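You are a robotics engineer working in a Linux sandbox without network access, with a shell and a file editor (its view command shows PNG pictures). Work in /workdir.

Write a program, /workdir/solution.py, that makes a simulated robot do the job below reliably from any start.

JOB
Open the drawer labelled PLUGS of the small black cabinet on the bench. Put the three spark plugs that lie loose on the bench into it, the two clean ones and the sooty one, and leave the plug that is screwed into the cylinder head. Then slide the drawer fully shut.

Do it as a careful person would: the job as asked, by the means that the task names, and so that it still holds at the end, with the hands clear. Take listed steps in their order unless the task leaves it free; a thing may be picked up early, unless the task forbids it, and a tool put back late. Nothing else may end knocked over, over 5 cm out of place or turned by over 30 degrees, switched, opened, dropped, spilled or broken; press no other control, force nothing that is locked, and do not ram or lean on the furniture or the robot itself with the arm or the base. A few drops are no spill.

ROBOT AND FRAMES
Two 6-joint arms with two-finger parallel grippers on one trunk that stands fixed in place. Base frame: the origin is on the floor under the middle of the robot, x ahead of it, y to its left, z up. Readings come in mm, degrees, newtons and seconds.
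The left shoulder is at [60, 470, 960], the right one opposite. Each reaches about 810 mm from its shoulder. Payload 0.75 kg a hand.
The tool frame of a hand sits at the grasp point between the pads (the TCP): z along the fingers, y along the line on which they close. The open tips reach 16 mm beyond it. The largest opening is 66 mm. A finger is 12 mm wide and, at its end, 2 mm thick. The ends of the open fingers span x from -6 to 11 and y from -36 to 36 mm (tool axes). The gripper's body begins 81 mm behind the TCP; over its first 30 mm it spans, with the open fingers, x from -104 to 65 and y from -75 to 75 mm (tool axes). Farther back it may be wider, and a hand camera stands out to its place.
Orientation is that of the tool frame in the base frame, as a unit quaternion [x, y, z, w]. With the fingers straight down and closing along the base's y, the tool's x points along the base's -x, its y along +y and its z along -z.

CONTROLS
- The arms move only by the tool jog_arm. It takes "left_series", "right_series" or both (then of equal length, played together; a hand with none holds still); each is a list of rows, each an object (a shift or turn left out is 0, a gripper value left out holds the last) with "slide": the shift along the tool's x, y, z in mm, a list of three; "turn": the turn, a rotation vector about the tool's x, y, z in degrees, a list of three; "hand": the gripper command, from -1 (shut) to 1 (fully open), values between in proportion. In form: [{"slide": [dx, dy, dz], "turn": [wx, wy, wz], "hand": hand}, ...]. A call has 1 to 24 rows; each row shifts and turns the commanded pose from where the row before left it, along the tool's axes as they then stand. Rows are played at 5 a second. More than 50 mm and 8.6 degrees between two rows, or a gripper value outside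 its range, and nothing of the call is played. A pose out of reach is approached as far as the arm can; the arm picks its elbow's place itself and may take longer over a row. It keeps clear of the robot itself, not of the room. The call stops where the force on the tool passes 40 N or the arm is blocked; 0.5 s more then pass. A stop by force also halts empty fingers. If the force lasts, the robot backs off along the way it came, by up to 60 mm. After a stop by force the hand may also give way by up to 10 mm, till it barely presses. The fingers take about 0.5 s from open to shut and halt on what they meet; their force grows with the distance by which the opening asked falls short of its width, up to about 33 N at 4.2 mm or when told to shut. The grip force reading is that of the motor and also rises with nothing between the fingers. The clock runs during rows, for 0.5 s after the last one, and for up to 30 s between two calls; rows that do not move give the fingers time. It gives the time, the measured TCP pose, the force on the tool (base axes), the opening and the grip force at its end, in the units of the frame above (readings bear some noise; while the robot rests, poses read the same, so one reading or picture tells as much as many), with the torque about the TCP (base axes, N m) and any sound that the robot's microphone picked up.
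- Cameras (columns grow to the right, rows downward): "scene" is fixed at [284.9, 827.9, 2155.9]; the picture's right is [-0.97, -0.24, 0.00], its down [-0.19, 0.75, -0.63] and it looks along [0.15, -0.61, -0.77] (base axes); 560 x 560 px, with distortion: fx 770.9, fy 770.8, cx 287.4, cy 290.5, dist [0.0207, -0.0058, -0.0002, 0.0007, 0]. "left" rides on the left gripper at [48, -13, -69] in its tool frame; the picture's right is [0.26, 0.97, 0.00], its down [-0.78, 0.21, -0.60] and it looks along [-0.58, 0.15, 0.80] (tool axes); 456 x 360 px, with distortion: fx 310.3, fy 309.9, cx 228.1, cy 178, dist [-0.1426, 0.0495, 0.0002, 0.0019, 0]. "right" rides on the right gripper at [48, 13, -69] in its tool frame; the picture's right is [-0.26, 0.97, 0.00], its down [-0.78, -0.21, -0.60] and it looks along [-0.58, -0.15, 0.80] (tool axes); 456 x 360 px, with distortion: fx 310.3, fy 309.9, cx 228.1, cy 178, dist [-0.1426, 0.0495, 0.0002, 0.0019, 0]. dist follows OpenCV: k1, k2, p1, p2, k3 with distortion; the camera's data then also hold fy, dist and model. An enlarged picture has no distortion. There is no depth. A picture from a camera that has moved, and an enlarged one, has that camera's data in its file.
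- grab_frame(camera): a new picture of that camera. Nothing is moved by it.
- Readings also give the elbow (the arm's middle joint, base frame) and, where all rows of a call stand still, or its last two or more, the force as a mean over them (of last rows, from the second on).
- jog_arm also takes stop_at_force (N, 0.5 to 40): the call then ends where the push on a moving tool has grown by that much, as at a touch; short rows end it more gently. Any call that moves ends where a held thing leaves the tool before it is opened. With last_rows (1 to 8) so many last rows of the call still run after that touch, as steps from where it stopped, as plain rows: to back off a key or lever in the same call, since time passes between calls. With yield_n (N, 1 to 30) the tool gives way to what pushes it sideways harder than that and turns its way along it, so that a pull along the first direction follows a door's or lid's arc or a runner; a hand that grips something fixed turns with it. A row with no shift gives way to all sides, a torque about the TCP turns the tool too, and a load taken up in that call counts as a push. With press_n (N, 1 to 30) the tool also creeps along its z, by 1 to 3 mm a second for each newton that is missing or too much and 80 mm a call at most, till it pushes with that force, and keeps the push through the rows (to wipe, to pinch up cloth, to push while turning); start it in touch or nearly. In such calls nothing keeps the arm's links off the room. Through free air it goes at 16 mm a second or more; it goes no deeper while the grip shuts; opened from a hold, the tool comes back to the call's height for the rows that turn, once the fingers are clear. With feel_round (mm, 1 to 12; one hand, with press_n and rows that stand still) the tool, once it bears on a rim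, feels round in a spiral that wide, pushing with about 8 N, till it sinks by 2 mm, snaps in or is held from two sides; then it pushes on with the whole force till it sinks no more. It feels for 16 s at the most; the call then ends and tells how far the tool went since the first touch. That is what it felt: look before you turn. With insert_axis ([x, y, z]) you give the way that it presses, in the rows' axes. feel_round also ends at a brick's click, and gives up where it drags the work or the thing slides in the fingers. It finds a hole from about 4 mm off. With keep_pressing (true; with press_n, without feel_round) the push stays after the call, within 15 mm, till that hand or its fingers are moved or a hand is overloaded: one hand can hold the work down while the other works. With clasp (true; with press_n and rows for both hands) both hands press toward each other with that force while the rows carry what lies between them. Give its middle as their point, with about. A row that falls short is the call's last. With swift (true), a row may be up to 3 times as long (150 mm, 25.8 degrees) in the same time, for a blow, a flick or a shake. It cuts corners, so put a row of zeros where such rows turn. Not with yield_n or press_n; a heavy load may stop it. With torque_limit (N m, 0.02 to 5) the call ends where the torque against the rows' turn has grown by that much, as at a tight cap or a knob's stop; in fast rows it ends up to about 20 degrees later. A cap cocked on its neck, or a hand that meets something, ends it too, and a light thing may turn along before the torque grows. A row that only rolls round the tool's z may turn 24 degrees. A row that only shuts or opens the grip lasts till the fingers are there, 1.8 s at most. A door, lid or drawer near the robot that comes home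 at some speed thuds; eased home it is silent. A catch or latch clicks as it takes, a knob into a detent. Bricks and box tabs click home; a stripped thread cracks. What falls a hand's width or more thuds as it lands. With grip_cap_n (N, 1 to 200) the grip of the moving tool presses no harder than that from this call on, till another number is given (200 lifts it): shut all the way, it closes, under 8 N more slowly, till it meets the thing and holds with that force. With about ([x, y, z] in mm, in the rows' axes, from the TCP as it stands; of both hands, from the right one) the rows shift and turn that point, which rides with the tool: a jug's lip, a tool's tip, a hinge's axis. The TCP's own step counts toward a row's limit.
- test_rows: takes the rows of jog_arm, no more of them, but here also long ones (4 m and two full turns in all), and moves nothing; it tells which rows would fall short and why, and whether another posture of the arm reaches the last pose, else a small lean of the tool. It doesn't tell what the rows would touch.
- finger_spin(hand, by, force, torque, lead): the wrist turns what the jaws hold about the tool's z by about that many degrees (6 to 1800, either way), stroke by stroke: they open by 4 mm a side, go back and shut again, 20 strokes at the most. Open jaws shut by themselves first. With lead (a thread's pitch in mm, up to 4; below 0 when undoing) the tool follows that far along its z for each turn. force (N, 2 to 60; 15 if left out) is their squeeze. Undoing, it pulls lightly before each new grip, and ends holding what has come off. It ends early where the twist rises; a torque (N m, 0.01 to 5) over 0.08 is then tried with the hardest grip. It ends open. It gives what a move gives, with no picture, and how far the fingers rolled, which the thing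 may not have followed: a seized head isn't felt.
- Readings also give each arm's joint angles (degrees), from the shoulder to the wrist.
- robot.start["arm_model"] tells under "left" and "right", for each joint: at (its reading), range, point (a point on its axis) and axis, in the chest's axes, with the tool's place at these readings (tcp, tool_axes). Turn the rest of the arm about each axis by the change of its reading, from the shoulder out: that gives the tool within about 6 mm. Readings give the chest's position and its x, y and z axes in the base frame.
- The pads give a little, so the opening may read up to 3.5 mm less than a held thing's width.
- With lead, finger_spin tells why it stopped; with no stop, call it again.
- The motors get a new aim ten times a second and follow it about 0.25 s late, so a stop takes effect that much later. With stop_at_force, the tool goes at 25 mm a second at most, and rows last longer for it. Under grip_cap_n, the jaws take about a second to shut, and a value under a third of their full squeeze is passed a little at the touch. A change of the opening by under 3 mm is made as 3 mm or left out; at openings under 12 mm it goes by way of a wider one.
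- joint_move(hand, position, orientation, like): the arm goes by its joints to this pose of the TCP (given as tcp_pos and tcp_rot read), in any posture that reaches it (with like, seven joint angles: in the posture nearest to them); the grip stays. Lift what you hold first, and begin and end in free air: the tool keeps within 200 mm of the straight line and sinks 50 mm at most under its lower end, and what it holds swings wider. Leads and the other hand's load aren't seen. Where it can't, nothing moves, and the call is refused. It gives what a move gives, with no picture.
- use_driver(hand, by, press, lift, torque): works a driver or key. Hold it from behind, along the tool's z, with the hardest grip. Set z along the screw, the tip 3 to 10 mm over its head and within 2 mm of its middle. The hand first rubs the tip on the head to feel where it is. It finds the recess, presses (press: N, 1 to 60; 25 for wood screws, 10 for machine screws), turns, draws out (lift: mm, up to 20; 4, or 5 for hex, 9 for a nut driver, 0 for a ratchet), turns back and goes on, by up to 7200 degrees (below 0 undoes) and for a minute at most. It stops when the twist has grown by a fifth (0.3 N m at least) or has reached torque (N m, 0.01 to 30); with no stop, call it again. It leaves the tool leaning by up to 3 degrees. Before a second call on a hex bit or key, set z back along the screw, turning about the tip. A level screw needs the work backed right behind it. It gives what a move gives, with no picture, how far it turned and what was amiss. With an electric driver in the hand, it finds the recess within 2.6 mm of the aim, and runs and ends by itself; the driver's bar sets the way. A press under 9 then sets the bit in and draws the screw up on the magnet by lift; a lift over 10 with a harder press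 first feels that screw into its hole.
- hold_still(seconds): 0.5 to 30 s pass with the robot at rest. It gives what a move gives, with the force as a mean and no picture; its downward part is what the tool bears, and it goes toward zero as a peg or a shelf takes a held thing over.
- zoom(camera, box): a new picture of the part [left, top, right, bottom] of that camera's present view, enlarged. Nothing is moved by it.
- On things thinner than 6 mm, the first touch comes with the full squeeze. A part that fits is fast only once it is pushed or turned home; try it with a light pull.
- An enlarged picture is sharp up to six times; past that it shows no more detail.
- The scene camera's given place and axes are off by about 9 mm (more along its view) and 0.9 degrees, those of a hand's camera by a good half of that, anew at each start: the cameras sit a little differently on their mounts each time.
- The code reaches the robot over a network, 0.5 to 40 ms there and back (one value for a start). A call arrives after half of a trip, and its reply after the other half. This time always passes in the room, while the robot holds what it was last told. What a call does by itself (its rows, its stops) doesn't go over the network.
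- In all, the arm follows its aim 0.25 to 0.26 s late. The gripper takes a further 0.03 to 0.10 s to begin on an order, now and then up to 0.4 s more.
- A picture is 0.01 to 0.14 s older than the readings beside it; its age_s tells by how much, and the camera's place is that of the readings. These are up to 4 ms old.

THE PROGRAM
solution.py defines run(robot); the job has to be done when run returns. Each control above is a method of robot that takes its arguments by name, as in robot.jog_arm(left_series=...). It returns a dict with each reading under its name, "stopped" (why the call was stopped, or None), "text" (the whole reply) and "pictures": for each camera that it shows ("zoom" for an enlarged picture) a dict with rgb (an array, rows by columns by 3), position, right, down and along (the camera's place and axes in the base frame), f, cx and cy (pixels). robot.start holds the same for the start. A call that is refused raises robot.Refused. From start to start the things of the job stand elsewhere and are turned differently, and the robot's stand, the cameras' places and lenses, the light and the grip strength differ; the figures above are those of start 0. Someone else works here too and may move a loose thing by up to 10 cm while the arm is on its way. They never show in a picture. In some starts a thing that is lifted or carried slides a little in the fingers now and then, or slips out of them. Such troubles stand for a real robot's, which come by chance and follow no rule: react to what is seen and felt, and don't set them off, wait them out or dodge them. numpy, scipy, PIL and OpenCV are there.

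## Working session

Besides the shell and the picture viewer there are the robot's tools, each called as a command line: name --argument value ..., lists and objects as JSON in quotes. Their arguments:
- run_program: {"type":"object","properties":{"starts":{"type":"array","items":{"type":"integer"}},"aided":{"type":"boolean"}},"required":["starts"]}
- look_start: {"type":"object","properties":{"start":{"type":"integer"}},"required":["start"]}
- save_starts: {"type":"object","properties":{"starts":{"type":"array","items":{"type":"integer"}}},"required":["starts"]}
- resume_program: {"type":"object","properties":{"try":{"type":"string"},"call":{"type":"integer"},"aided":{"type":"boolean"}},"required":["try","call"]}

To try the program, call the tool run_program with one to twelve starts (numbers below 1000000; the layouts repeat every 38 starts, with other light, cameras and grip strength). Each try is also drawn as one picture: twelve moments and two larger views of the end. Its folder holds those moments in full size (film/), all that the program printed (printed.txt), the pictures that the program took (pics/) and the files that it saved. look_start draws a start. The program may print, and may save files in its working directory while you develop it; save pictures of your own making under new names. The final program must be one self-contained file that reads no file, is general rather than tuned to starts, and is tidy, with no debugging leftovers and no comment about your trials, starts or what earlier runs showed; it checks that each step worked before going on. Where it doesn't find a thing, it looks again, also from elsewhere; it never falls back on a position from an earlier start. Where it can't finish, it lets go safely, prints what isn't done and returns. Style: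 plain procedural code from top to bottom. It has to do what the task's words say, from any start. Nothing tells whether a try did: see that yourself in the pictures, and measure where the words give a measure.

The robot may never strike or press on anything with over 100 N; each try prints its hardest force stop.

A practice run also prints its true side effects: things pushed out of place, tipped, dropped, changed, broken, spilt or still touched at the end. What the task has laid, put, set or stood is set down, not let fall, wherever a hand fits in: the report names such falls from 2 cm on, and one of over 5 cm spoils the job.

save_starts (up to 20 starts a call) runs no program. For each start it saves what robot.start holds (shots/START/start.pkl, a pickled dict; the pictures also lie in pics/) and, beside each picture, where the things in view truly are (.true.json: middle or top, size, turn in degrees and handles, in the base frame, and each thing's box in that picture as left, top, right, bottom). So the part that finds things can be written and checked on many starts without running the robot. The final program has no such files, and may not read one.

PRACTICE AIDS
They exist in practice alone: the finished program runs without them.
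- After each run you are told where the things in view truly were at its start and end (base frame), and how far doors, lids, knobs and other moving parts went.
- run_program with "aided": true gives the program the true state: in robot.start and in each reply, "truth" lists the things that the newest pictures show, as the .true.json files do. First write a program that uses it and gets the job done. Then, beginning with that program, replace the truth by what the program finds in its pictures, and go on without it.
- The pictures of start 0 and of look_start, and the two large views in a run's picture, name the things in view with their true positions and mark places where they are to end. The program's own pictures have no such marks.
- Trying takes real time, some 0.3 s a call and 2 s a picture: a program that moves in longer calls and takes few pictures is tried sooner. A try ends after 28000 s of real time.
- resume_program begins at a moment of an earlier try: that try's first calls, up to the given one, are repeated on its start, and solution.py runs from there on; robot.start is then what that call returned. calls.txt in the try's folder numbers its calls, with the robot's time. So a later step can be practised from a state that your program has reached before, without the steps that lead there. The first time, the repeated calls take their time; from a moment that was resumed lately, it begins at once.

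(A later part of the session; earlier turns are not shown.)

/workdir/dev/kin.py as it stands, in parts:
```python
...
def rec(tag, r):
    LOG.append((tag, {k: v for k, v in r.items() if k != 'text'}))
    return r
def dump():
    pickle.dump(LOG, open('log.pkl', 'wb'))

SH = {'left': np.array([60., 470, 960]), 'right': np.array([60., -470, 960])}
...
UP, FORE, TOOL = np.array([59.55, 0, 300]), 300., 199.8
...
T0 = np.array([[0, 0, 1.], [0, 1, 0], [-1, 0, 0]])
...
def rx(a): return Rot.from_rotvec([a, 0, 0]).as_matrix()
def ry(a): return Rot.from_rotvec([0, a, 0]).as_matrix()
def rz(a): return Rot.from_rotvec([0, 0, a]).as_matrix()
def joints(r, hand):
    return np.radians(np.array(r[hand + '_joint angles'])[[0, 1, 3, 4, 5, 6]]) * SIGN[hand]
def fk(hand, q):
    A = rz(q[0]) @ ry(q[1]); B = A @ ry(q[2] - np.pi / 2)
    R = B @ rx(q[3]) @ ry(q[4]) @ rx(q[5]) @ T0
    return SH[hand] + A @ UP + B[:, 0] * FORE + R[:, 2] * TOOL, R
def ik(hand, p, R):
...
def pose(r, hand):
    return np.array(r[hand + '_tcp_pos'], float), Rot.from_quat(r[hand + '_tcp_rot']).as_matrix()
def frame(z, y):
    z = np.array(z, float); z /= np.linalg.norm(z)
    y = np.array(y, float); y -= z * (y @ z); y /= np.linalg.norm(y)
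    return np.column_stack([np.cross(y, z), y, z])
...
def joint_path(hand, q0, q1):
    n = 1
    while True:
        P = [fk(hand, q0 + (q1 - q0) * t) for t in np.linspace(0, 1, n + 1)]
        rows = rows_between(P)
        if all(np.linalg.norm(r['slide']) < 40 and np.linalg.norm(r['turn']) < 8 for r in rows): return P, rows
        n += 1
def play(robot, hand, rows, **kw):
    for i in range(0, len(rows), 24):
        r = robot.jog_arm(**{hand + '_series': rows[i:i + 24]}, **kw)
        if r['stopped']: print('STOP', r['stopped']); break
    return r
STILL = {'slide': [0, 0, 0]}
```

run_program --starts '[0,3]' --aided true

```text
start 0: the program ran to its end; ended at 221 s after 107 calls; force stops 0; side effects: none; picture: runs/005_start0/film.png
truly, at the start (base frame, mm): plugs drawer middle [645.0, 116.0, 1073.0], slid to 0.0 (shut 0.0, open 121.0); spark plug middle [533.0, -145.0, 930.0], turned 71.0 degrees; sooty spark plug middle [641.0, 248.0, 930.0], turned -90.0 degrees; spark plug middle [492.0, 224.0, 930.0], turned 136.0 degrees
truly, at the end (base frame, mm): plugs drawer middle [645.0, 116.0, 1073.0], slid to 0.0 (shut 0.0, open 121.0); spark plug middle [533.0, -145.0, 930.0], turned 71.0 degrees; sooty spark plug middle [641.0, 248.0, 930.0], turned -90.0 degrees; spark plug middle [492.0, 224.0, 930.0], turned 136.0 degrees
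truly, parts that move: plugs drawer slides from 0 (shut) to 121 (open) mm: 0 at the start, 0 to 0 on the way, 0 at the end; fuses drawer slides from 0 (shut) to 121 (open) mm: 0 at the start, 0 to 0 on the way, 0 at the end; clips drawer slides from 0 (shut) to 121 (open) mm: 0 at the start, 0 to 0 on the way, 0 at the end; nuts drawer slides from 0 (shut) to 121 (open) mm: 0 at the start, 0 to 0 on the way, 0 at the end; needles drawer slides from 0 (shut) to 121 (open) mm: 0 at the start, 0 to 0 on the way, 0 at the end; floats drawer slides from 0 (shut) to 121 (open) mm: 0 at the start, 0 to 0 on the way, 0 at the end; springs drawer slides from 0 (shut) to 121 (open) mm: 0 at the start, 0 to 0 on the way, 0 at the end; gaskets drawer slides from 0 (shut) to 121 (open) mm: 0 at the start, 0 to 0 on the way, 0 at the end
l 1 [ 0.4  2.9 -5.9] [1.1 0.2 0.2]
l 2 [ 2.4 -5.6 -8.9] [1.4 0.5 0.1]
l 3 [ 3.2  1.3 -4.6] [ 0.5  0.2 -0.1]
l 4 [  2.4  -5.3 -15.7] [1.9 0.4 0. ]
l 5 [ 2.9 -0.4 -4.2] [ 0.6 -0.2  0.1]
l 6 [ -0.1  -7.9 -10.8] [ 1.9 -0.1 -0.1]
l 7 [-1.   1.2 -4.5] [ 1.1 -0.2 -0.1]
l 8 [  2.9  -6.4 -16.6] [1.6 0.6 0.3]
l 9 [ 1.4 -2.2 -6.4] [ 1.   0.4 -0.7]
l 10 [-1.7  0.7 -3.7] [ 0.6  0.1 -0.2]
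l 11 [ 0.9 -0.3 -4.4] [ 0.4  0.1 -0. ]
l 12 [ 2.1 -3.2 -9.7] [1.1 0.1 0. ]
l 13 [-2.   0.7 -3.2] [ 0.5 -0.3 -0.3]
l 14 [-2.6  0.7 -4.6] [ 0.9  0.2 -0. ]
l 15 [ 3.7 -2.9 -9.9] [1.  0.4 0.1]
l 16 [ 1.7  0.1 -3.4] [ 0.8 -0.2 -0. ]
l 17 [  3.8  -2.3 -10.2] [ 0.7  0.3 -0.5]
l 18 [-2.3  2.  -1.5] [ 0.5  0.1 -0.3]
l 19 [ 2.9  0.6 -5. ] [0.8 0.2 0.1]
l 20 [  1.4  -4.1 -14.1] [ 1.3  0.6 -0.1]
l 21 [ 0.7 -0.5  2.4] [ 0.  -0.3  0.1]
l 22 [  1.3  -3.1 -21.4] [ 2.4  0.8 -0.3]
home [ 301.   468.3 1154.4]
r 1 [-1.2 -1.8 -1.2] [-0.   0.3 -0.3]
r 2 [-0.3 -0.2 -3.1] [-0.8  0.1  0. ]
r 3 [  3.3   5.  -15.6] [-2.1  0.8  0.3]
r 4 [ 0.1 -1.4 -0.3] [-0.4  0.1 -0.5]
r 5 [ 0.8 -2.  -3.5] [-1.  -0.1 -0.3]
r 6 [  4.    4.7 -22.3] [-2.   0.5 -0.5]
r 7 [ 0.4  5.1 -8.1] [-2.   0.1  0. ]
r 8 [-1.5 -1.6 -2.1] [-1.2 -0.4  0.1]
r 9 [  4.3   2.3 -10.8] [-1.5  0.3 -0.4]
r 10 [ 1.6 -1.1 -4. ] [-0.7 -0.2 -0.3]
r 11 [ 0.   2.6 -1.7] [-0.4 -0.3  0.1]
r 12 [  2.    6.9 -17.9] [-2.1  0.8  0.4]
r 13 [-1.4  0.5 -2.4] [-0.8 -0.   0. ]
r 14 [  1.8   4.9 -13.9] [-1.4  1.3  0.1]
r 15 [-0.  -0.6  1.6] [-0.3 -0.2 -0.2]
r 16 [-1.1  1.7 -2. ] [-0.5 -0.2  0.1]
r 17 [  4.7   5.2 -20.9] [-2.4  0.5 -0.4]
r 18 [ 0.2  0.6 -3.6] [-0.8 -0.   0.1]
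r 19 [  1.    3.3 -18.2] [-1.6  1.5  0.2]
r 20 [-0.2 -1.3 -3.1] [-0.3  0.3 -0.2]
r 21 [  1.4   5.6 -14. ] [-1.8  0.7 -0.1]
r 22 [  2.1   0.3 -19. ] [-2.6  0.6 -0.3]
home [ 304.5 -470.2 1156.9]

start 3: the program ran to its end; ended at 259 s after 112 calls; force stops 0; side effects: none; picture: runs/005_start3/film.png
truly, at the start (base frame, mm): plugs drawer middle [645.0, -34.0, 1073.0], slid to 0.0 (shut 0.0, open 121.0); spark plug middle [508.0, -288.0, 930.0], turned -96.0 degrees; sooty spark plug middle [490.0, 78.0, 930.0], turned -48.0 degrees; spark plug middle [509.0, 163.0, 930.0], turned -172.0 degrees; nuts drawer middle [645.0, -246.0, 1073.0], slid to 0.0 (shut 0.0, open 121.0); needles drawer middle [645.0, -245.0, 1009.0], slid to 0.0 (shut 0.0, open 121.0); additive bottle cap middle [740.0, -480.0, 1129.0], turned -90.0 degrees
truly, at the end (base frame, mm): plugs drawer middle [645.0, -34.0, 1073.0], slid to 0.0 (shut 0.0, open 121.0); spark plug middle [508.0, -288.0, 930.0], turned -96.0 degrees; sooty spark plug middle [490.0, 78.0, 930.0], turned -48.0 degrees; spark plug middle [509.0, 163.0, 930.0], turned -172.0 degrees; nuts drawer middle [645.0, -246.0, 1073.0], slid to 0.0 (shut 0.0, open 121.0); needles drawer middle [645.0, -245.0, 1009.0], slid to 0.0 (shut 0.0, open 121.0); additive bottle cap middle [740.0, -480.0, 1129.0], turned -90.0 degrees
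truly, parts that move: plugs drawer slides from 0 (shut) to 121 (open) mm: 0 at the start, 0 to 0 on the way, 0 at the end; nuts drawer slides from 0 (shut) to 121 (open) mm: 0 at the start, 0 to 0 on the way, 0 at the end; needles drawer slides from 0 (shut) to 121 (open) mm: 0 at the start, 0 to 0 on the way, 0 at the end; springs drawer slides from 0 (shut) to 121 (open) mm: 0 at the start, 0 to 0 on the way, 0 at the end; jets drawer slides from 0 (shut) to 121 (open) mm: 0 at the start, 0 to 0 on the way, 0 at the end; fuses drawer slides from 0 (shut) to 121 (open) mm: 0 at the start, 0 to 0 on the way, 0 at the end; clips drawer slides from 0 (shut) to 121 (open) mm: 0 at the start, 0 to 0 on the way, 0 at the end; floats drawer slides from 0 (shut) to 121 (open) mm: 0 at the start, 0 to 0 on the way, 0 at the end
l 1 [ 2.3  0.6 -2.6] [ 0.  -0.1  0.3]
l 2 [ 0.9  0.5 -4.8] [ 1.  -0.1 -0. ]
l 3 [  0.8 -10.6 -28.4] [ 3.   0.4 -0.1]
l 4 [  3.5  -9.7 -22.5] [2.  0.6 0. ]
l 5 [  2.5  -3.6 -17.5] [ 1.9  0.7 -0.5]
l 6 [ 0.1  1.4 -7.1] [ 1.5 -0.1  0.2]
l 7 [  3.8  -3.5 -15.1] [ 1.5  1.1 -0. ]
l 8 [ 0.3  1.  -4.2] [ 0.8 -0.1  0.1]
l 9 [ 1.5 -0.6 -1.3] [-0.1 -0.1  0.2]
l 10 [-0.6 -0.5 -8. ] [ 1.5 -0.2  0.1]
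l 11 [ 1.3  0.7 -4.1] [ 0.4 -0.2 -0. ]
l 12 [  3.3  -3.8 -18.1] [1.7 0.8 0. ]
l 13 [ 1.7  0.3 -5.2] [ 0.9 -0.4 -0.1]
l 14 [  2.4  -4.9 -26.3] [ 2.7  0.7 -0.3]
l 15 [  3.1  -4.6 -20.9] [1.8 0.5 0.4]
l 16 [ 2.   2.5 -5.6] [ 1.5 -0.3  0.1]
l 17 [-0.7 -1.8 -8.2] [ 1.1 -0.   0.1]
l 18 [  4.6  -7.8 -26.2] [ 2.5  1.2 -0.1]
l 19 [  5.7  -5.6 -21.6] [1.8 1.2 0.2]
l 20 [ 1.4  1.8 -6.7] [0.7 0.2 0.2]
l 21 [  0.5  -1.5 -19. ] [2.  0.7 0.1]
l 22 [  5.7  -2.3 -21.1] [2.  0.7 0.3]
home [ 304.   469.7 1153.6]
r 1 [ 0.3 -2.7 -3. ] [-0.5  0.1 -0.6]
r 2 [  3.5   3.7 -12.5] [-1.8  0.3 -0.4]
r 3 [-1.4 -2.  -2.9] [-1.   0.1 -0.2]
r 4 [ 2.4 -0.8 -1. ] [-0.2 -0.4 -0.2]
r 5 [  0.9   3.4 -13.5] [-2.3  0.5 -0.3]
r 6 [-2.4 -0.5 -4. ] [-0.9 -0.  -0.2]
r 7 [ 1.4  2.3 -5. ] [-1.  -0.   0.3]
r 8 [ 2.1  3.7 -5.5] [-0.9  0.2 -0.3]
r 9 [ 1.6  0.3 -8.7] [-0.4  0.9 -0.1]
r 10 [ 1.4 -0.9  4.3] [ 0.4 -0.7 -0.7]
r 11 [ 1.1  0.6 -2.7] [-0.9 -0.3 -0.1]
r 12 [-0.2  2.6  1.7] [ 0.4 -0.5  0.1]
r 13 [ 1.5  0.8 -3.8] [-0.9 -0.5  0. ]
r 14 [ 2.1  3.2 -7.6] [-0.7  0.6 -0.2]
r 15 [ 1.8 -1.1 -3.1] [-0.8 -0.2 -0.3]
r 16 [  2.7   5.  -10.8] [-1.   0.7 -0.5]
r 17 [ 0.6  1.3 -4.5] [-1.2 -0.1 -0. ]
r 18 [  2.5   7.3 -13.2] [-1.7  0.1 -0.2]
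r 19 [ 1.2  3.5 -8.6] [-1.5 -0.  -0.2]
r 20 [  1.7   5.6 -16.8] [-2.5  0.7  0.1]
r 21 [ 1.3  0.7 -2.6] [-0.5 -0.1 -0.4]
r 22 [  1.7   5.1 -10.1] [-1.5  0.1 -0.1]
home [ 303.3 -468.  1154.7]
```

```bash
cd /workdir; python3 -c "
import cv2,numpy as np,pickle
d=pickle.load(open('runs/005_start3/log.pkl','rb'))
ims=[r['pictures'][r['hand']]['rgb'][:,:,::-1] for t,r in d if t=='view']
ims=ims[:6]+ims[22:28]
cv2.imwrite('tmp/a.png',np.vstack([np.hstack(ims[i:i+3]) for i in range(0,12,3)]))
"
```

```text
(no output)
```

View /workdir/tmp/a.png

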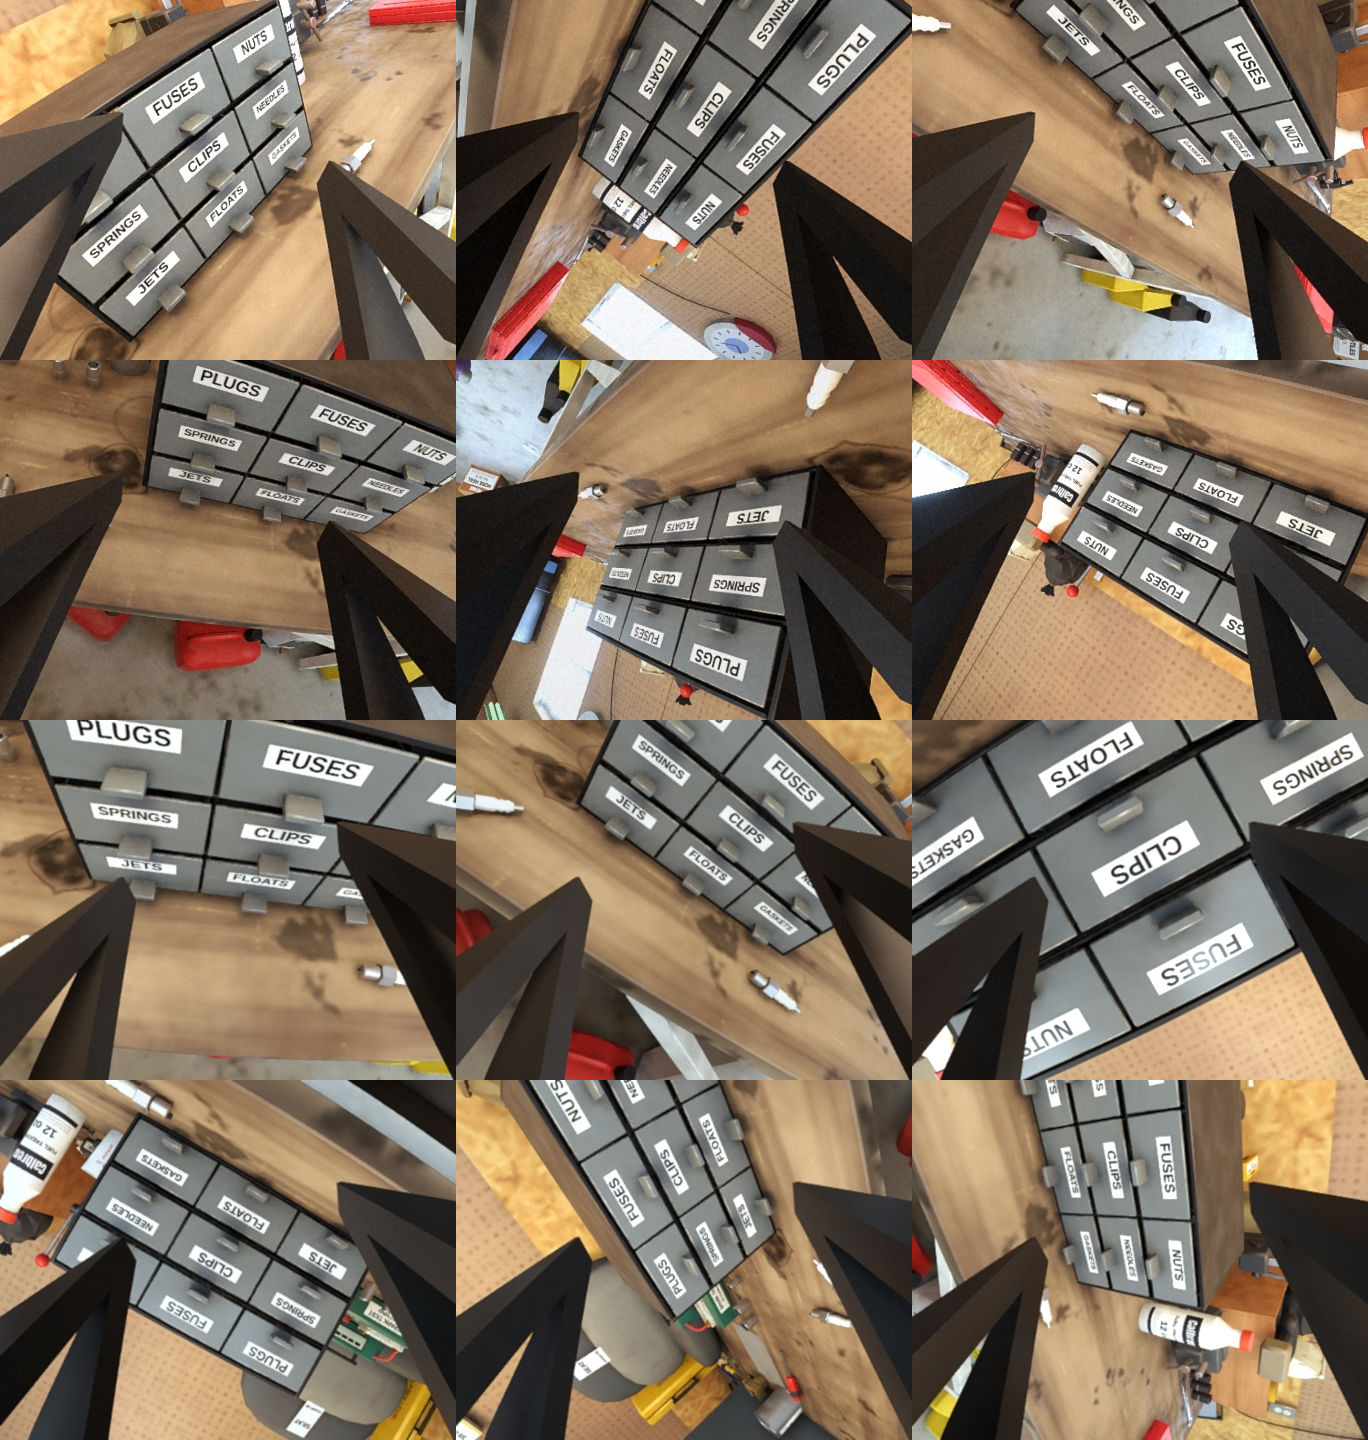

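```bash
cd /workdir/dev && cat > lab.py <<'EOF'
from kin import *
from scipy.ndimage import map_coordinates, gaussian_filter
from scipy.optimize import least_squares
LW, LH, PY, PZ = 62., 16., 106., 64.

def flat(pic):
    """pinhole picture"""
    f = pic['f']; K = np.array([[f, 0, pic['cx']], [0, pic.get('fy', f), pic['cy']], [0, 0, 1]])
    rgb = pic['rgb']
    if 'dist' in pic:
        K2 = np.array([[f, 0, pic['cx']], [0, f, pic['cy']], [0, 0, 1]])
        m = cv2.initUndistortRectifyMap(K, np.array(pic['dist'], float), None, K2, rgb.shape[1::-1], cv2.CV_32FC1)
        rgb = cv2.remap(rgb, m[0], m[1], cv2.INTER_CUBIC); K = K2
    return dict(rgb=rgb, K=K, p=np.array(pic['position'], float), R=Rot.from_matrix(np.column_stack([pic['right'], pic['down'], pic['along']])).as_matrix())

def sample(img, pts):
    return map_coordinates(img, [pts[..., 1], pts[..., 0]], order=1, mode='nearest')

def sharpen_quad(grey, quad):
    lines = []
    mid = quad.mean(0)
    for a, b in zip(quad, np.roll(quad, -1, 0)):
        t = (b - a) / np.linalg.norm(b - a); n = np.array([t[1], -t[0]])
        if n @ (a - mid) < 0: n = -n
        base = a + np.linspace(.15, .85, 14)[:, None] * (b - a)
        s = np.arange(-2.5, 2.6, .25)
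        prof = sample(grey, base[:, None] + s[None, :, None] * n)
        g = np.clip(prof[:, :-2] - prof[:, 2:], 0, None)
        g = np.clip(g - .4 * g.max(1, keepdims=True), 0, None) + 1e-6
        off = (g * s[1:-1]).sum(1) / g.sum(1)
        pts = base + off[:, None] * n
        vx, vy, x, y = cv2.fitLine(pts.astype(np.float32), cv2.DIST_HUBER, 0.3, .01, .01).ravel()
        line = np.array([vy, -vx, vx * y - vy * x], float)
        if np.abs(pts @ line[:2] + line[2]).max() > 1.0: return None
        lines.append(line)
    c = np.cross(np.roll(lines, 1, 0), lines)
    return c[:, :2] / c[:, 2:]

def label_quads(view):
    grey = view['rgb'].astype(np.float32).mean(2)
    soft = cv2.GaussianBlur(view['rgb'].min(2), (0, 0), .6)
    h, w = grey.shape
    found = []
    for level in range(60, 250, 12):
        for c in cv2.findContours((soft > level).astype(np.uint8), cv2.RETR_LIST, cv2.CHAIN_APPROX_NONE)[0]:
            area = cv2.contourArea(c, True)
            if not 120 < -area < .2 * h * w: continue
            hull = cv2.convexHull(c)
            if -area < .7 * cv2.contourArea(hull) or len(hull) < 4: continue
            quad = cv2.approxPolyN(hull, 4, ensure_convex=True).reshape(-1, 2).astype(float)
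            if len(quad) != 4 or cv2.contourArea(hull) < .9 * cv2.contourArea(quad.astype(np.float32)): continue
            if quad.min() < 3 or (quad[:, 0] > w - 4).any() or (quad[:, 1] > h - 4).any(): continue
            if any(np.linalg.norm(quad.mean(0) - q.mean(0)) < 4 for q in found): continue
            if np.linalg.norm(quad - np.roll(quad, 1, 0), axis=1).min() < 5: continue
            quad = sharpen_quad(grey, quad)
            if quad is None: continue
            quad = sharpen_quad(grey, quad)
            if quad is None or not cv2.isContourConvex(quad.astype(np.float32)): continue
            found.append(quad)
    return found

def rays(view, px):
    px = np.asarray(px, float)
    d = np.concatenate([(px - view['K'][:2, 2]) / view['K'][0, 0], np.ones(px.shape[:-1] + (1,))], -1)
    return d @ view['R'].T

def corners(col, row, lw=None, lh=None):
    lw = lw or LW; lh = lh or LH
    # cabinet frame: x into the cabinet, y left, z up; origin label (0,0) centre
    return np.array([[0, -col * PY + a * lw / 2, -row * PZ + b * lh / 2] for a, b in ((1, 1), (-1, 1), (-1, -1), (1, -1))])

def upright(view, quad):
    d = rays(view, quad); d /= np.linalg.norm(d, axis=1, keepdims=True)
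    yz = d[:, 1:] / d[:, :1]
    top = np.argsort(-yz[:, 1]); t, b = top[:2], top[2:]
    best = None
    if cv2.contourArea(quad.astype(np.float32), True) < 0: quad = quad[::-1]; yz = yz[::-1]
    sc = [(np.roll(yz, -k, 0)[0, 0] - np.roll(yz, -k, 0)[1, 0] + np.roll(yz, -k, 0)[3, 0] - np.roll(yz, -k, 0)[2, 0]) for k in range(4)]
    return np.roll(quad, -int(np.argmax(sc)), 0)

def grid_fit(view):
    quads = [upright(view, q) for q in label_quads(view)]
    best = []
    for q in quads:
        d = rays(view, q)
        if d[:, 0].min() < .05: continue
        yz = d[:, 1:] / d[:, :1]
        depth = LW / np.linalg.norm(yz[0] + yz[3] - yz[1] - yz[2]) * 2
        hh = depth * (yz[0] + yz[1] - yz[2] - yz[3])[1] / 2
        if not .7 < hh / LH < 1.4: continue
        got = [(0, 0, q)]
        p = -depth * np.r_[1, yz.mean(0)]; R = view['R']
        while True:
            X = np.vstack([corners(c, r) for c, r, _ in got]); U = np.vstack([x for _, _, x in got])
            def res(v):
                Rr = Rot.from_rotvec(v[3:]).as_matrix() @ view['R']
                c = (X - v[:3]) @ Rr
                return np.r_[((c[:, :2] / c[:, 2:]) * view['K'][0, 0] + view['K'][:2, 2] - U).ravel(), v[3:] * 4]
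            s = least_squares(res, np.r_[p, Rot.from_matrix(R @ view['R'].T).as_rotvec()])
            p, R = s.x[:3], Rot.from_rotvec(s.x[3:]).as_matrix() @ view['R']
            cand = []
            for o in quads:
                if any(o is x for _, _, x in got): continue
                d = rays(dict(view, R=R), o); Y = p + d * (-p[0] / d[:, :1])
                c, r = int(round(-Y[:, 1].mean() / PY)), int(round(-Y[:, 2].mean() / PZ))
                E = Y - corners(c, r)
                dist = min(abs(c - a) + abs(r - b) for a, b, _ in got)
                if dist and abs(c) < 3 and abs(r) < 3 and np.abs(E.mean(0)).max() < (14 if len(got) < 3 else 5) and np.abs(E - E.mean(0)).max() < (5 if len(got) < 3 else 2.5): cand.append((dist, np.abs(E).max(), c, r, o))
            if not cand: break
            got.append(min(cand, key=lambda t: t[:2])[2:])
        rms = np.sqrt((s.fun[:-3] ** 2).mean())
        if rms < 1.5 and (not best or len(got) > len(best[0])): best = (got, p, R, rms)
        if best and len(best[0]) >= len(quads) - 1: break
    return best, quads
EOF
cat > t1.py <<'EOF'
from lab import *
import sys
out=[]
for run in sys.argv[1:]:
    d=pickle.load(open(f'../runs/{run}/log.pkl','rb'))
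    h=np.array([t for t in d[0][1]['truth'] if t['name']=='plugs drawer'][0]['handles'][0])
    org=h+[12,0,22]
    line=''
    for t,r in d:
        if t!='view': continue
        v=flat(r['pictures'][r['hand']])
        best,quads=grid_fit(v)
        if not best: line+=f' -/{len(quads)}'; continue
        got,p,R,rms=best
        o=v['p']-p-org
        c0,r0=int(round(-o[1]/PY)),int(round(-o[2]/PZ))
        line+=f' {len(got)}/{len(quads)}:{rms:.2f}'
        if len(got)>=3: out.append(dict(run=run,hand=r['hand'],q=joints(r,r['hand']),tcp=pose(r,r['hand']),target=r['target'],K=v['K'],p=v['p'],R=v['R'],org=org,got=[(c+c0,rr+r0,q) for c,rr,q in got],pe=p+org+[0,-c0*PY,-r0*PZ],Re=R))
    print(line)
pickle.dump(out,open('obs.pkl','wb'))
EOF
time python3 t1.py 005_start0 005_start3
```

```text
 6/14:1.50 9/10:0.43 4/9:0.53 4/8:0.59 6/15:0.61 7/9:0.46 5/9:0.94 5/8:0.57 8/14:0.47 4/7:0.93 5/8:0.62 7/10:0.40 9/12:1.06 5/8:0.56 5/12:0.59 3/7:0.78 8/11:0.43 8/11:0.50 6/13:0.68 7/12:0.55 5/9:0.71 7/15:0.53 6/8:0.52 6/9:0.47 7/11:0.43 5/8:0.46 4/5:0.87 8/12:0.66 8/16:0.38 7/11:0.49 6/12:0.51 6/11:0.46 6/10:0.41 7/11:0.42 7/13:0.55 6/11:0.31 8/13:0.43 7/8:0.58 7/14:0.55 6/14:0.36 7/11:0.64 6/10:0.47 6/8:0.32 7/14:0.52
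 8/10:0.52 7/14:0.61 6/6:0.44 7/7:0.54 9/11:0.43 7/14:0.45 8/11:0.49 5/11:0.44 8/13:0.54 6/6:0.91 8/13:0.55 7/12:0.46 7/14:0.54 5/7:0.54 4/7:0.42 8/10:0.64 6/8:0.90 5/6:0.59 6/9:0.62 3/7:0.48 5/8:0.48 8/9:0.46 5/8:0.73 6/9:0.54 2/7:0.76 8/23:0.50 6/12:0.37 6/13:0.38 9/11:0.37 6/10:0.48 8/16:0.40 9/18:0.50 4/12:0.56 5/10:0.67 7/14:0.51 6/9:0.55 6/9:0.73 4/5:0.63 6/9:0.48 8/15:0.45 5/7:0.61 6/8:0.69 7/9:0.50 6/11:0.47
real	0m11.035s
user	0m11.033s
sys	0m0.519s
```

```bash
cd /workdir/dev && cat > t2.py <<'EOF'
from lab import *
obs=pickle.load(open('obs.pkl','rb'))
obs=[o for o in obs if len(o['got'])>=5 and all(0<=c<3 and 0<=r<3 for c,r,_ in o['got'])]
print(len(obs))
# per label: dy,dz,w,h
M=np.array([[-c*106,-r*64,62,16.] for c in range(3) for r in range(3)])
def cor(M,c,r):
    m=M[c*3+r]; return np.array([[0,m[0]+a*m[2]/2,m[1]+b*m[3]/2] for a,b in ((1,1),(-1,1),(-1,-1),(1,-1))])
for it in range(8):
    acc=[[] for _ in range(9)]; e=[]
    for o in obs:
        X=np.vstack([cor(M,c,r) for c,r,_ in o['got']]); U=np.vstack([q for _,_,q in o['got']])
        def res(v):
            c=(X-v[:3])@(Rot.from_rotvec(v[3:]).as_matrix()@o['Re']); return (c[:,:2]/c[:,2:]*o['K'][0,0]+o['K'][:2,2]-U).ravel()
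        s=least_squares(res,np.r_[o['pe']-o['org'],0,0,0],loss='soft_l1',f_scale=.4)
        o['pe']=s.x[:3]+o['org']; o['Re']=Rot.from_rotvec(s.x[3:]).as_matrix()@o['Re']; e.append(np.sqrt((s.fun**2).mean()))
        p=s.x[:3]
        for c,r,q in o['got']:
            d=rays(dict(K=o['K'],R=o['Re']),q); Y=(p+d*(-p[0]/d[:,:1]))[:,1:]
            acc[c*3+r].append([*Y.mean(0),(Y[0,0]+Y[3,0]-Y[1,0]-Y[2,0])/2,(Y[0,1]+Y[1,1]-Y[2,1]-Y[3,1])/2])
    M=np.array([np.median(a,0) for a in acc]); M[:,:2]-=M[0,:2]
    M*=212/(M[:3,0].mean()-M[6:,0].mean())
print(np.median(e)); print(M.round(2))
for o in obs:
    if o['run'].endswith('3'): print(o['hand'][0],np.degrees(o['q']).round(0),(o['pe']-o['p']).round(0),np.degrees(Rot.from_matrix(o['Re']@o['R'].T).as_rotvec()).round(1))
pickle.dump(obs,open('obs2.pkl','wb'))
EOF
python3 t2.py
```

```text
78
0.14892894200108142
[[ 0.0000e+00  0.0000e+00  6.0370e+01  1.5410e+01]
 [-1.0000e-02 -6.4060e+01  6.0370e+01  1.5440e+01]
 [-2.0000e-02 -1.2794e+02  6.0390e+01  1.5740e+01]
 [-1.0599e+02 -2.0000e-02  6.0410e+01  1.5450e+01]
 [-1.0600e+02 -6.4030e+01  6.0410e+01  1.5530e+01]
 [-1.0601e+02 -1.2805e+02  6.0430e+01  1.5660e+01]
 [-2.1201e+02 -6.0000e-02  6.0520e+01  1.5530e+01]
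 [-2.1201e+02 -6.4150e+01  6.0530e+01  1.5400e+01]
 [-2.1202e+02 -1.2815e+02  6.0570e+01  1.5500e+01]]
l [-60.  18.  91. 137.  22.  70.] [-0. -7.  1.] [ 2.6 -3.4  0.1]
l [-77.  38.  58.  69.  70. -20.] [ 5.  7. -3.] [ 4.  -0.7 -1. ]
l [-71.  31.  47.  50.  72.  73.] [8. 1. 1.] [ 3.8 -0.6 -1.8]
l [-72.  28.  51.  59.  73. 102.] [ 7. -3.  2.] [ 3.9 -0.3 -1.3]
l [-40.  13.  82. -24.  51.  24.] [  1.   4. -10.] [ 1.5 -2.2 -3.5]
l [-71.  16.  77.  29.  39. -66.] [  2.   2. -10.] [ 2.8 -2.3 -2.2]
l [ -39.    7.  119. -141.   42.   43.] [-4. -6. -4.] [ 1.5 -4.1 -0.7]
l [-60.  21.  69.  20.  44.  -1.] [ 5.  5. -9.] [ 2.9 -2.1 -2.5]
l [-79.  28.  72.  94.  45. 152.] [ 1. -7. -4.] [ 3.4 -2.5  0.2]
l [ -58.   28.   68.   48.   18. -160.] [-1. -6. -7.] [ 3.3 -2.7 -1. ]
l [-81.  33.  66.  66.  74. -66.] [ 3.  7. -6.] [ 4.  -0.3 -1.2]
l [-57.  11. 104. 102.  22. -32.] [ 8.  3. -1.] [ 3.2 -2.8 -0.8]
l [-81.  40.  43.  63.  95.  22.] [4. 6. 0.] [ 3.8  0.6 -1.4]
l [-52.  24.  74. -14.  26. -33.] [ -2.   0. -11.] [ 2.4 -2.7 -2.5]
l [-70.  22.  69.  44.  53. -76.] [  1.   3. -10.] [ 3.5 -1.4 -2. ]
l [-68.  45.  47.  88.  38. 159.] [ 1. -7. -5.] [ 3.6 -2.2  0.3]
l [ -54.   21.   66.   22.   27. -154.] [-1. -8. -5.] [ 3.4 -2.5 -1.4]
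l [-40.  17.  78. -50.  39. -51.] [-6. -4. -6.] [ 1.5 -3.1 -2.6]
l [-55.  34.  50.  18.  47.  45.] [ 8.  4. -4.] [ 3.1 -1.8 -2.4]
l [-56.  16.  79.  39.  42.  13.] [ 6.  6. -4.] [ 3.5 -1.4 -1.9]
r [  58.   17.   76.  -60.   62. -125.] [-3. 12. -2.] [-1.8 -2.2  1.2]
r [  73.    4.  107.  -85.   61. -121.] [-5. 12. -3.] [-1.3 -2.1  1.9]
r [ 74.   8. 102. -54.  81.  57.] [ 1.  3. -7.] [-0.6 -2.4  2.5]
r [ 67.  -5.  93. -49.  80.  -4.] [ 1.  4. -4.] [-0.9 -2.5  1.6]
r [ 64.  -4.  88. -48.  62. 154.] [-3. 10. -6.] [-1.4 -3.   0.9]
r [ 71.  35.  36. -63.  83. 170.] [-4.  9. -4.] [-1.4 -2.9  0.3]
r [ 46. -19. 122. -67.  39. -38.] [2. 8. 0.] [-1.9 -1.4  2.2]
r [  6. -20. 116.  47.  63. -34.] [ -2.   3. -13.] [-2.2 -1.2  0.6]
r [  49.  -16.  140. -156.   31. -104.] [-7. 12. -9.] [-2.2 -1.4  2. ]
r [ 61.  25.  69. -63.  93. -26.] [-0.  4. -1.] [-1.3 -1.9  1.8]
r [ 76.  30.  54. -57. 109.  49.] [-1.  2. -6.] [-0.7 -2.7  1.4]
r [  46.  -11.  138. -158.   31. -112.] [ -7.  11. -10.] [-2.1 -1.2  2.2]
r [ 58.  29.  70. -54.  64. 123.] [-3.  7. -8.] [-1.5 -2.8  1.9]
r [ 67.  34.  49. -66.  78. 139.] [-4.  8. -6.] [-1.5 -3.   1.1]
r [ 78.  20.  86. -78. 105. -19.] [-1.  4. -1.] [-0.8 -2.   2.2]
r [ 62.  20.  86. -70.  61. 148.] [-3.  9. -7.] [-1.5 -2.6  2.1]
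r [ 59.  12.  81. -49.  82.   6.] [ 1.  3. -4.] [-1.2 -2.3  1.7]
r [ 70.  19.  73. -68. 103. -45.] [-1.  5. -1.] [-1.  -2.1  1.6]
r [  68.   -6.  120.  -94.   52. -161.] [-6. 11. -5.] [-1.4 -2.3  2.1]
```

```bash
cd /workdir/dev && cat > t3.py <<'EOF'
from lab import *
import sys
np.set_printoptions(suppress=True,linewidth=170,precision=2)
obs=pickle.load(open('obs2.pkl','rb'))
def chain(hand,q):
    A0=rz(q[0]); A=A0@ry(q[1]); B=A@ry(q[2]-np.pi/2); C=B@rx(q[3]); D=C@ry(q[4]); E=D@rx(q[5])
    s=SH[hand]; e=s+A@UP; w=e+B[:,0]*FORE
    return [s,s,e,w,w,w],[A0[:,2],A[:,1],B[:,1],B[:,0],C[:,1],D[:,0]],E@T0,A,B
def grav(hand,q):
    P,ax,R,A,B=chain(hand,q)
    ms=[(1,P[1]+A@np.array([20,0,207]),.79),(2,P[2]+B[:,0]*106,.32),(3,P[2]+B[:,0]*251,.41),(4,P[3]+R[:,2]*47,.12),(5,P[3]+R@np.array([-12,0,110]),.6)]
    return np.array([sum(np.cross(c-P[j],[0,0,-9.81e-3*m])@ax[j] for k,c,m in ms if k>=j) for j in range(6)])
for o in obs: o['g']=grav(o['hand'],o['q'])
groups=sorted({(o['run'],o['hand']) for o in obs})
def model(o,off,mount,comp,back):
    dq=np.radians(off+comp*o['g']+back*np.tanh(o['g']/.05))
    p0,R0=fk(o['hand'],o['q']); p1,R1=fk(o['hand'],o['q']+dq)
    cp=R0.T@(o['p']-p0); cR=R0.T@o['R']
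    return p1+R1@(cp+mount[:3]), R1@Rot.from_rotvec(np.radians(mount[3:])).as_matrix()@cR
for mode in ('off','comp','back'):
  print(mode)
  for gi in groups:
    G=[o for o in obs if (o['run'],o['hand'])==gi]
    def res(v,raw=False):
        out=[]
        for o in G:
            p,R=model(o,v[:6],v[6:12],v[15:21]*(mode!='off'),v[21:27]*(mode=='back'))
            out.append(np.r_[p-o['pe']-v[12:15],np.degrees(Rot.from_matrix(R@o['Re'].T).as_rotvec())*4])
        if raw: return np.array(out)
        return np.r_[np.ravel(out),v[:6]/3,v[6:9]/4,v[9:12]/.5,v[12:15]/3,v[15:21]/2,v[21:27]/1]
    s=least_squares(res,np.zeros(27))
    r=res(s.x,True); rm=np.sqrt((r**2).mean(0))
    print(gi,'rms',rm[:3],rm[3:]/4,'\n   off',s.x[:6],'mount',s.x[6:12],'cab',s.x[12:15],'\n   comp',s.x[15:21],'back',s.x[21:]) if mode!='off' else print(gi,'rms',rm[:3],rm[3:]/4,'off',s.x[:6],'cab',s.x[12:15])
print('sag')
for gi in groups:
    G=[o for o in obs if (o['run'],o['hand'])==gi]
    d=np.array([np.degrees(o['q']-ik(o['hand'],*o['target'])) for o in G]); g=np.array([o['g'] for o in G])
    print(gi,[np.polyfit(g[:,j],d[:,j],1).round(2) for j in (1,2,4)],d.std(0))
EOF
python3 t3.py
```

```text
off
('005_start0', 'left') rms [0.39 0.35 0.42] [0.03 0.1  0.09] off [ 0.65 -0.08 -0.09 -2.44  1.02 -2.53] cab [-3.73 -2.23  3.29]
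('005_start0', 'right') rms [0.28 0.16 0.26] [0.02 0.04 0.04] off [-0.4   0.03  0.08  1.1  -0.01 -3.37] cab [0.38 1.14 3.13]
('005_start3', 'left') rms [0.35 0.11 0.45] [0.05 0.08 0.03] off [-0.07  0.03 -0.08  0.18  0.65  4.02] cab [-1.82  0.42  3.22]
('005_start3', 'right') rms [0.46 0.57 0.47] [0.07 0.12 0.09] off [ 0.7   0.39 -0.1  -2.7  -0.68 -0.31] cab [ 3.36 -2.05  4.37]
comp
('005_start0', 'left') rms [0.4  0.33 0.38] [0.04 0.09 0.09] 
   off [ 0.67  0.01 -0.6  -2.42  1.01 -2.52] mount [-2.58  2.93  3.19 -0.21 -0.2  -0.1 ] cab [-3.58 -2.31  3.25] 
   comp [ 0.   -0.01  0.12  0.07  0.02 -0.09] back [0. 0. 0. 0. 0. 0.]
('005_start0', 'right') rms [0.28 0.16 0.26] [0.02 0.04 0.04] 
   off [-0.4   0.07  0.08  1.1  -0.01 -3.37] mount [-1.74  1.1   1.52  0.35 -0.06 -0.11] cab [0.41 1.19 3.07] 
   comp [-0.   -0.    0.   -0.01 -0.02 -0.01] back [0. 0. 0. 0. 0. 0.]
('005_start3', 'left') rms [0.35 0.12 0.44] [0.04 0.08 0.03] 
   off [-0.07  0.04 -0.2   0.21  0.65  4.01] mount [ 4.92 -0.03  2.78 -0.07  0.04  0.1 ] cab [-1.84  0.41  3.08] 
   comp [-0.   -0.    0.04  0.1  -0.03 -0.36] back [0. 0. 0. 0. 0. 0.]
('005_start3', 'right') rms [0.48 0.38 0.4 ] [0.05 0.09 0.07] 
   off [ 0.7   0.3   0.85 -2.56 -0.71 -0.27] mount [ 1.75 -0.56  3.93 -0.23 -0.31  0.01] cab [ 3.27 -2.27  4.33] 
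   comp [-0.    0.01 -0.24 -0.32 -0.34 -0.72] back [0. 0. 0. 0. 0. 0.]
back
('005_start0', 'left') rms [0.4  0.33 0.38] [0.04 0.09 0.09] 
   off [ 0.67  0.01 -0.54 -2.42  1.01 -2.53] mount [-2.58  2.93  3.18 -0.21 -0.2  -0.1 ] cab [-3.6  -2.3   3.25] 
   comp [-0.   -0.01  0.13  0.14 -0.01 -0.12] back [ 0.    0.   -0.06 -0.03  0.01  0.  ]
('005_start0', 'right') rms [0.28 0.16 0.26] [0.02 0.04 0.04] 
   off [-0.4   0.06  0.06  1.1  -0.01 -3.37] mount [-1.74  1.1   1.52  0.35 -0.06 -0.11] cab [0.4  1.2  3.07] 
   comp [-0.   -0.    0.    0.02 -0.03  0.03] back [ 0.    0.01  0.01 -0.01  0.   -0.  ]
('005_start3', 'left') rms [0.35 0.12 0.45] [0.04 0.08 0.03] 
   off [-0.07  0.04 -0.14  0.21  0.65  4.  ] mount [ 4.92 -0.03  2.8  -0.07  0.04  0.1 ] cab [-1.84  0.38  3.02] 
   comp [ 0.   -0.    0.03  0.16  0.02 -0.17] back [-0.    0.   -0.02 -0.03 -0.03 -0.02]
('005_start3', 'right') rms [0.47 0.37 0.41] [0.06 0.08 0.07] 
   off [ 0.7   0.26  0.76 -2.56 -0.7  -0.27] mount [ 1.75 -0.56  3.92 -0.23 -0.31  0.01] cab [ 3.23 -2.27  4.35] 
   comp [ 0.    0.01 -0.24 -0.38 -0.24  0.04] back [-0.    0.03  0.08  0.03 -0.03 -0.07]
sag
('005_start0', 'left') [array([-0.29,  2.44]), array([ 1.01, -3.56]), array([-0.27,  0.18])] [0.25 0.92 0.49 0.5  0.28 0.59]
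('005_start0', 'right') [array([-0.25,  2.55]), array([ 0.61, -2.48]), array([0.35, 0.27])] [0.24 0.94 0.37 0.67 0.24 0.68]
('005_start3', 'left') [array([-0.45,  4.53]), array([-0.69,  2.66]), array([0.52, 0.1 ])] [0.19 1.05 0.48 0.42 0.36 0.4 ]
('005_start3', 'right') [array([-0.08,  1.4 ]), array([ 0.86, -3.04]), array([-0.25,  0.22])] [0.22 0.81 0.43 0.5  0.31 0.47]
```

```bash
cd /workdir/dev && cat > e3.py <<'EOF'
def run(robot):
    np.set_printoptions(suppress=True,linewidth=170,precision=2)
    hand='left'
    q = joints(robot.start, hand)
    R = frame([0.4,-0.15,-1],[0,1,0])
    q1 = ik(hand, np.array([580.,300,1010]), R)
    P, rows = joint_path(hand, q, q1); r = play(robot, hand, rows+[STILL]*2); q=q1
    def note(tag,r,q):
        rec(tag, dict(r, cmd=q)); print(tag, np.degrees(joints(r,hand)-q), (pose(r,hand)[0]-fk(hand,q)[0]).round(1), r[hand+'_ft_force'])
    note('go',r,q)
    for i in range(3):
        r=robot.hold_still(seconds=1); note('hold',r,q)
    for s in [1]*7+[-1]*10+[1]*5:
        q1=q+np.radians(0.35*s)
        P, rows = joint_path(hand, q, q1); r = play(robot, hand, rows+[STILL]); q=q1
        note('step%+d'%s,r,q)
    for dz in (0,20,-20):
        p,R=fk(hand,q); p=p+[0,0,dz]; q=ik(hand,p,R)
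        r=robot.joint_move(hand=hand,position=p.tolist(),orientation=Rot.from_matrix(R).as_quat().tolist()); note('jm',r,q); print(r['t'])
        r=play(robot,hand,[STILL]*2); note('still',r,q)
    # down onto the bench
    for i in range(14):
        p,R=fk(hand,q); p=p+[0,0,-(20 if i<2 else 5)]; q1=ik(hand,p,R)
        P, rows = joint_path(hand, q, q1); r = play(robot, hand, rows+[STILL]); q=q1
        note('down %.1f'%r[hand+'_tcp_pos'][2],r,q)
    dump()
EOF
cat kin.py e3.py > ../solution.py
```

```text
(no output)
```

run_program --starts '[3]'

```text
start 3: the program ran to its end; ended at 47 s after 46 calls; force stops 1, the hardest at 50 N; side effects: none; picture: runs/006_start3/film.png
truly, at the start (base frame, mm): plugs drawer middle [645.0, -34.0, 1073.0], slid to 0.0 (shut 0.0, open 121.0); spark plug middle [508.0, -288.0, 930.0], turned -96.0 degrees; sooty spark plug middle [490.0, 78.0, 930.0], turned -48.0 degrees; spark plug middle [509.0, 163.0, 930.0], turned -172.0 degrees; nuts drawer middle [645.0, -246.0, 1073.0], slid to 0.0 (shut 0.0, open 121.0); needles drawer middle [645.0, -245.0, 1009.0], slid to 0.0 (shut 0.0, open 121.0); additive bottle cap middle [740.0, -480.0, 1129.0], turned -90.0 degrees
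truly, at the end (base frame, mm): plugs drawer middle [645.0, -34.0, 1073.0], slid to 0.0 (shut 0.0, open 121.0); spark plug middle [508.0, -288.0, 930.0], turned -96.0 degrees; sooty spark plug middle [490.0, 78.0, 930.0], turned -48.0 degrees; spark plug middle [509.0, 163.0, 930.0], turned -172.0 degrees; socket middle [750.0, 300.0, 938.0], turned -180.0 degrees; socket middle [750.0, 250.0, 937.0], turned 180.0 degrees; socket middle [738.0, 172.0, 936.0], turned -90.0 degrees; screwdriver middle [690.0, 476.0, 931.0], turned -90.0 degrees; socket middle [740.0, 125.0, 937.0], turned -87.0 degrees; black shop rag middle [826.0, 500.0, 922.0], its own corners [[875.0, 624.0, 921.0], [871.0, 624.0, 923.0], [883.0, 385.0, 923.0], [885.0, 384.0, 921.0]], 57% lying open; piston middle [809.0, 89.0, 946.0], turned -92.0 degrees; spark plug tester middle [880.0, 230.0, 996.0], turned -90.0 degrees; jets drawer middle [645.0, -33.0, 945.0], slid to 0.0 (shut 0.0, open 121.0); springs drawer middle [645.0, -33.0, 1009.0], slid to 0.0 (shut 0.0, open 121.0); paint tin middle [750.0, 660.0, 976.0], turned 180.0 degrees; nuts drawer middle [645.0, -246.0, 1073.0], slid to 0.0 (shut 0.0, open 121.0)
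truly, parts that move: plugs drawer slides from 0 (shut) to 121 (open) mm: 0 at the start, 0 to 0 on the way, 0 at the end; nuts drawer slides from 0 (shut) to 121 (open) mm: 0 at the start, 0 to 0 on the way, 0 at the end; needles drawer slides from 0 (shut) to 121 (open) mm: 0 at the start, 0 to 0 on the way, 0 at the end; springs drawer slides from 0 (shut) to 121 (open) mm: 0 at the start, 0 to 0 on the way, 0 at the end; jets drawer slides from 0 (shut) to 121 (open) mm: 0 at the start, 0 to 0 on the way, 0 at the end
2.5 -23.7] [-0.3, 0.0, -8.1]
step-1 [0.04 2.44 0.06 0.51 0.55 0.17] [  0.3   1.6 -24.3] [3.2, 0.6, -5.9]
step-1 [ 0.19  2.39 -0.09  0.16  0.8   0.42] [  0.7   2.  -23.9] [1.1, 1.5, -7.1]
step-1 [ 0.04  2.44 -0.14  0.31  0.65  0.17] [  1.2   1.4 -23.2] [4.9, -2.0, -5.4]
step+1 [-0.21  1.99 -0.49  0.16  0.3  -0.08] [  2.2  -2.4 -16.7] [4.7, -2.5, -3.6]
step+1 [-0.26  1.64 -0.84  0.11  0.35 -0.13] [  2.7  -2.8 -10.6] [11.7, -4.1, 1.5]
step+1 [-0.11  1.29 -0.79 -0.14 -0.    0.02] [ 3.3 -2.3 -7.4] [11.9, -4.9, 2.6]
step+1 [-0.16  0.94 -0.64 -0.09  0.15 -0.13] [ 2.2 -2.  -5. ] [2.5, -1.7, 0.3]
step+1 [-0.21  0.59 -0.59  0.06  0.2  -0.28] [ 1.6 -2.1 -2.1] [8.5, -3.3, 5.1]
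jm [-0.11  0.59 -0.19  0.06  0.2  -0.28] [ 0.2 -1.4 -4.5] [-0.4, -0.8, 3.0]
29.1
still [-0.11  0.59 -0.19  0.06  0.2  -0.28] [ 0.1 -1.2 -4.8] [-1.6, -0.9, 3.0]
jm [-0.11  0.86  0.71  0.05  0.03 -0.24] [ -2.   -0.4 -13. ] [-15.3, 5.0, -7.4]
30.9
still [-0.11  0.86  0.61  0.05  0.13 -0.24] [ -1.8  -0.4 -12.3] [-15.9, 4.1, -6.7]
jm [-0.11  0.59 -0.39  0.06  0.7  -0.28] [-0.8 -0.8 -4.3] [5.6, -2.6, 6.6]
32.6
still [-0.11  0.69 -0.19  0.06  0.6  -0.28] [-0.8 -0.6 -5.5] [5.2, -2.0, 6.8]
down 975.4 [-0.11  0.47 -0.31  0.08  0.64 -0.32] [-0.8 -0.5 -2.4] [4.3, -0.4, 6.8]
down 955.0 [-0.11  0.21  0.02  0.1   0.57 -0.26] [-1.7 -0.2 -2.8] [3.4, -1.9, 5.9]
down 950.1 [-0.11  0.48 -0.29  0.11  0.61 -0.27] [-0.6 -0.3 -2.7] [3.1, -1.3, 6.9]
down 945.2 [-0.11  0.44 -0.39  0.12  0.65 -0.29] [-0.8 -0.3 -2.6] [3.4, -1.2, 7.1]
down 941.1 [-0.11  0.39 -0.47  0.12  0.78 -0.3 ] [-0.7 -0.3 -1.7] [4.2, -1.5, 10.5]
down 940.9 [-0.11 -0.08 -0.63  0.13  1.1  -0.31] [-0.5 -0.2  3.1] [5.9, -2.9, 18.2]
down 940.9 [-0.11 -0.45 -0.87  0.14  1.42 -0.42] [-0.4 -0.1  8.1] [2.8, -1.8, 20.3]
down 940.8 [-0.01 -0.94 -0.89  0.14  1.53 -0.63] [-0.3  0.  13. ] [-2.3, -0.8, 24.9]
down 940.8 [-0.01 -1.55 -0.79  0.25  1.54 -0.64] [-0.4  0.1 18. ] [-2.4, -0.5, 28.1]
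down 940.7 [-0.01 -2.06 -0.88  0.26  1.74 -0.85] [-0.2  0.1 22.9] [-4.0, -0.3, 33.0]
down 941.0 [-0.01 -2.59 -1.04  0.27  2.03 -1.17] [ 0.   0.2 28.2] [-7.6, 1.1, 37.6]
STOP stopped in row 2 (left hand): the force on the tool passed its limit at 50 N (the readings are from after the stop); the commanded pose is now the measured one
down 942.1 [-0.11 -3.13 -1.29  0.37  2.52 -1.48] [ 0.2  0.2 34.3] [-2.2, -0.3, -0.3]
down 942.2 [-0.11 -3.48 -1.63  0.38  2.8  -1.39] [ 1.2 -0.2 39.4] [5.9, -2.1, 5.1]
down 941.9 [-0.11 -3.94 -1.74  0.39  3.08 -1.4 ] [ 1.4 -0.1 44.1] [7.7, -2.5, 14.1]
```

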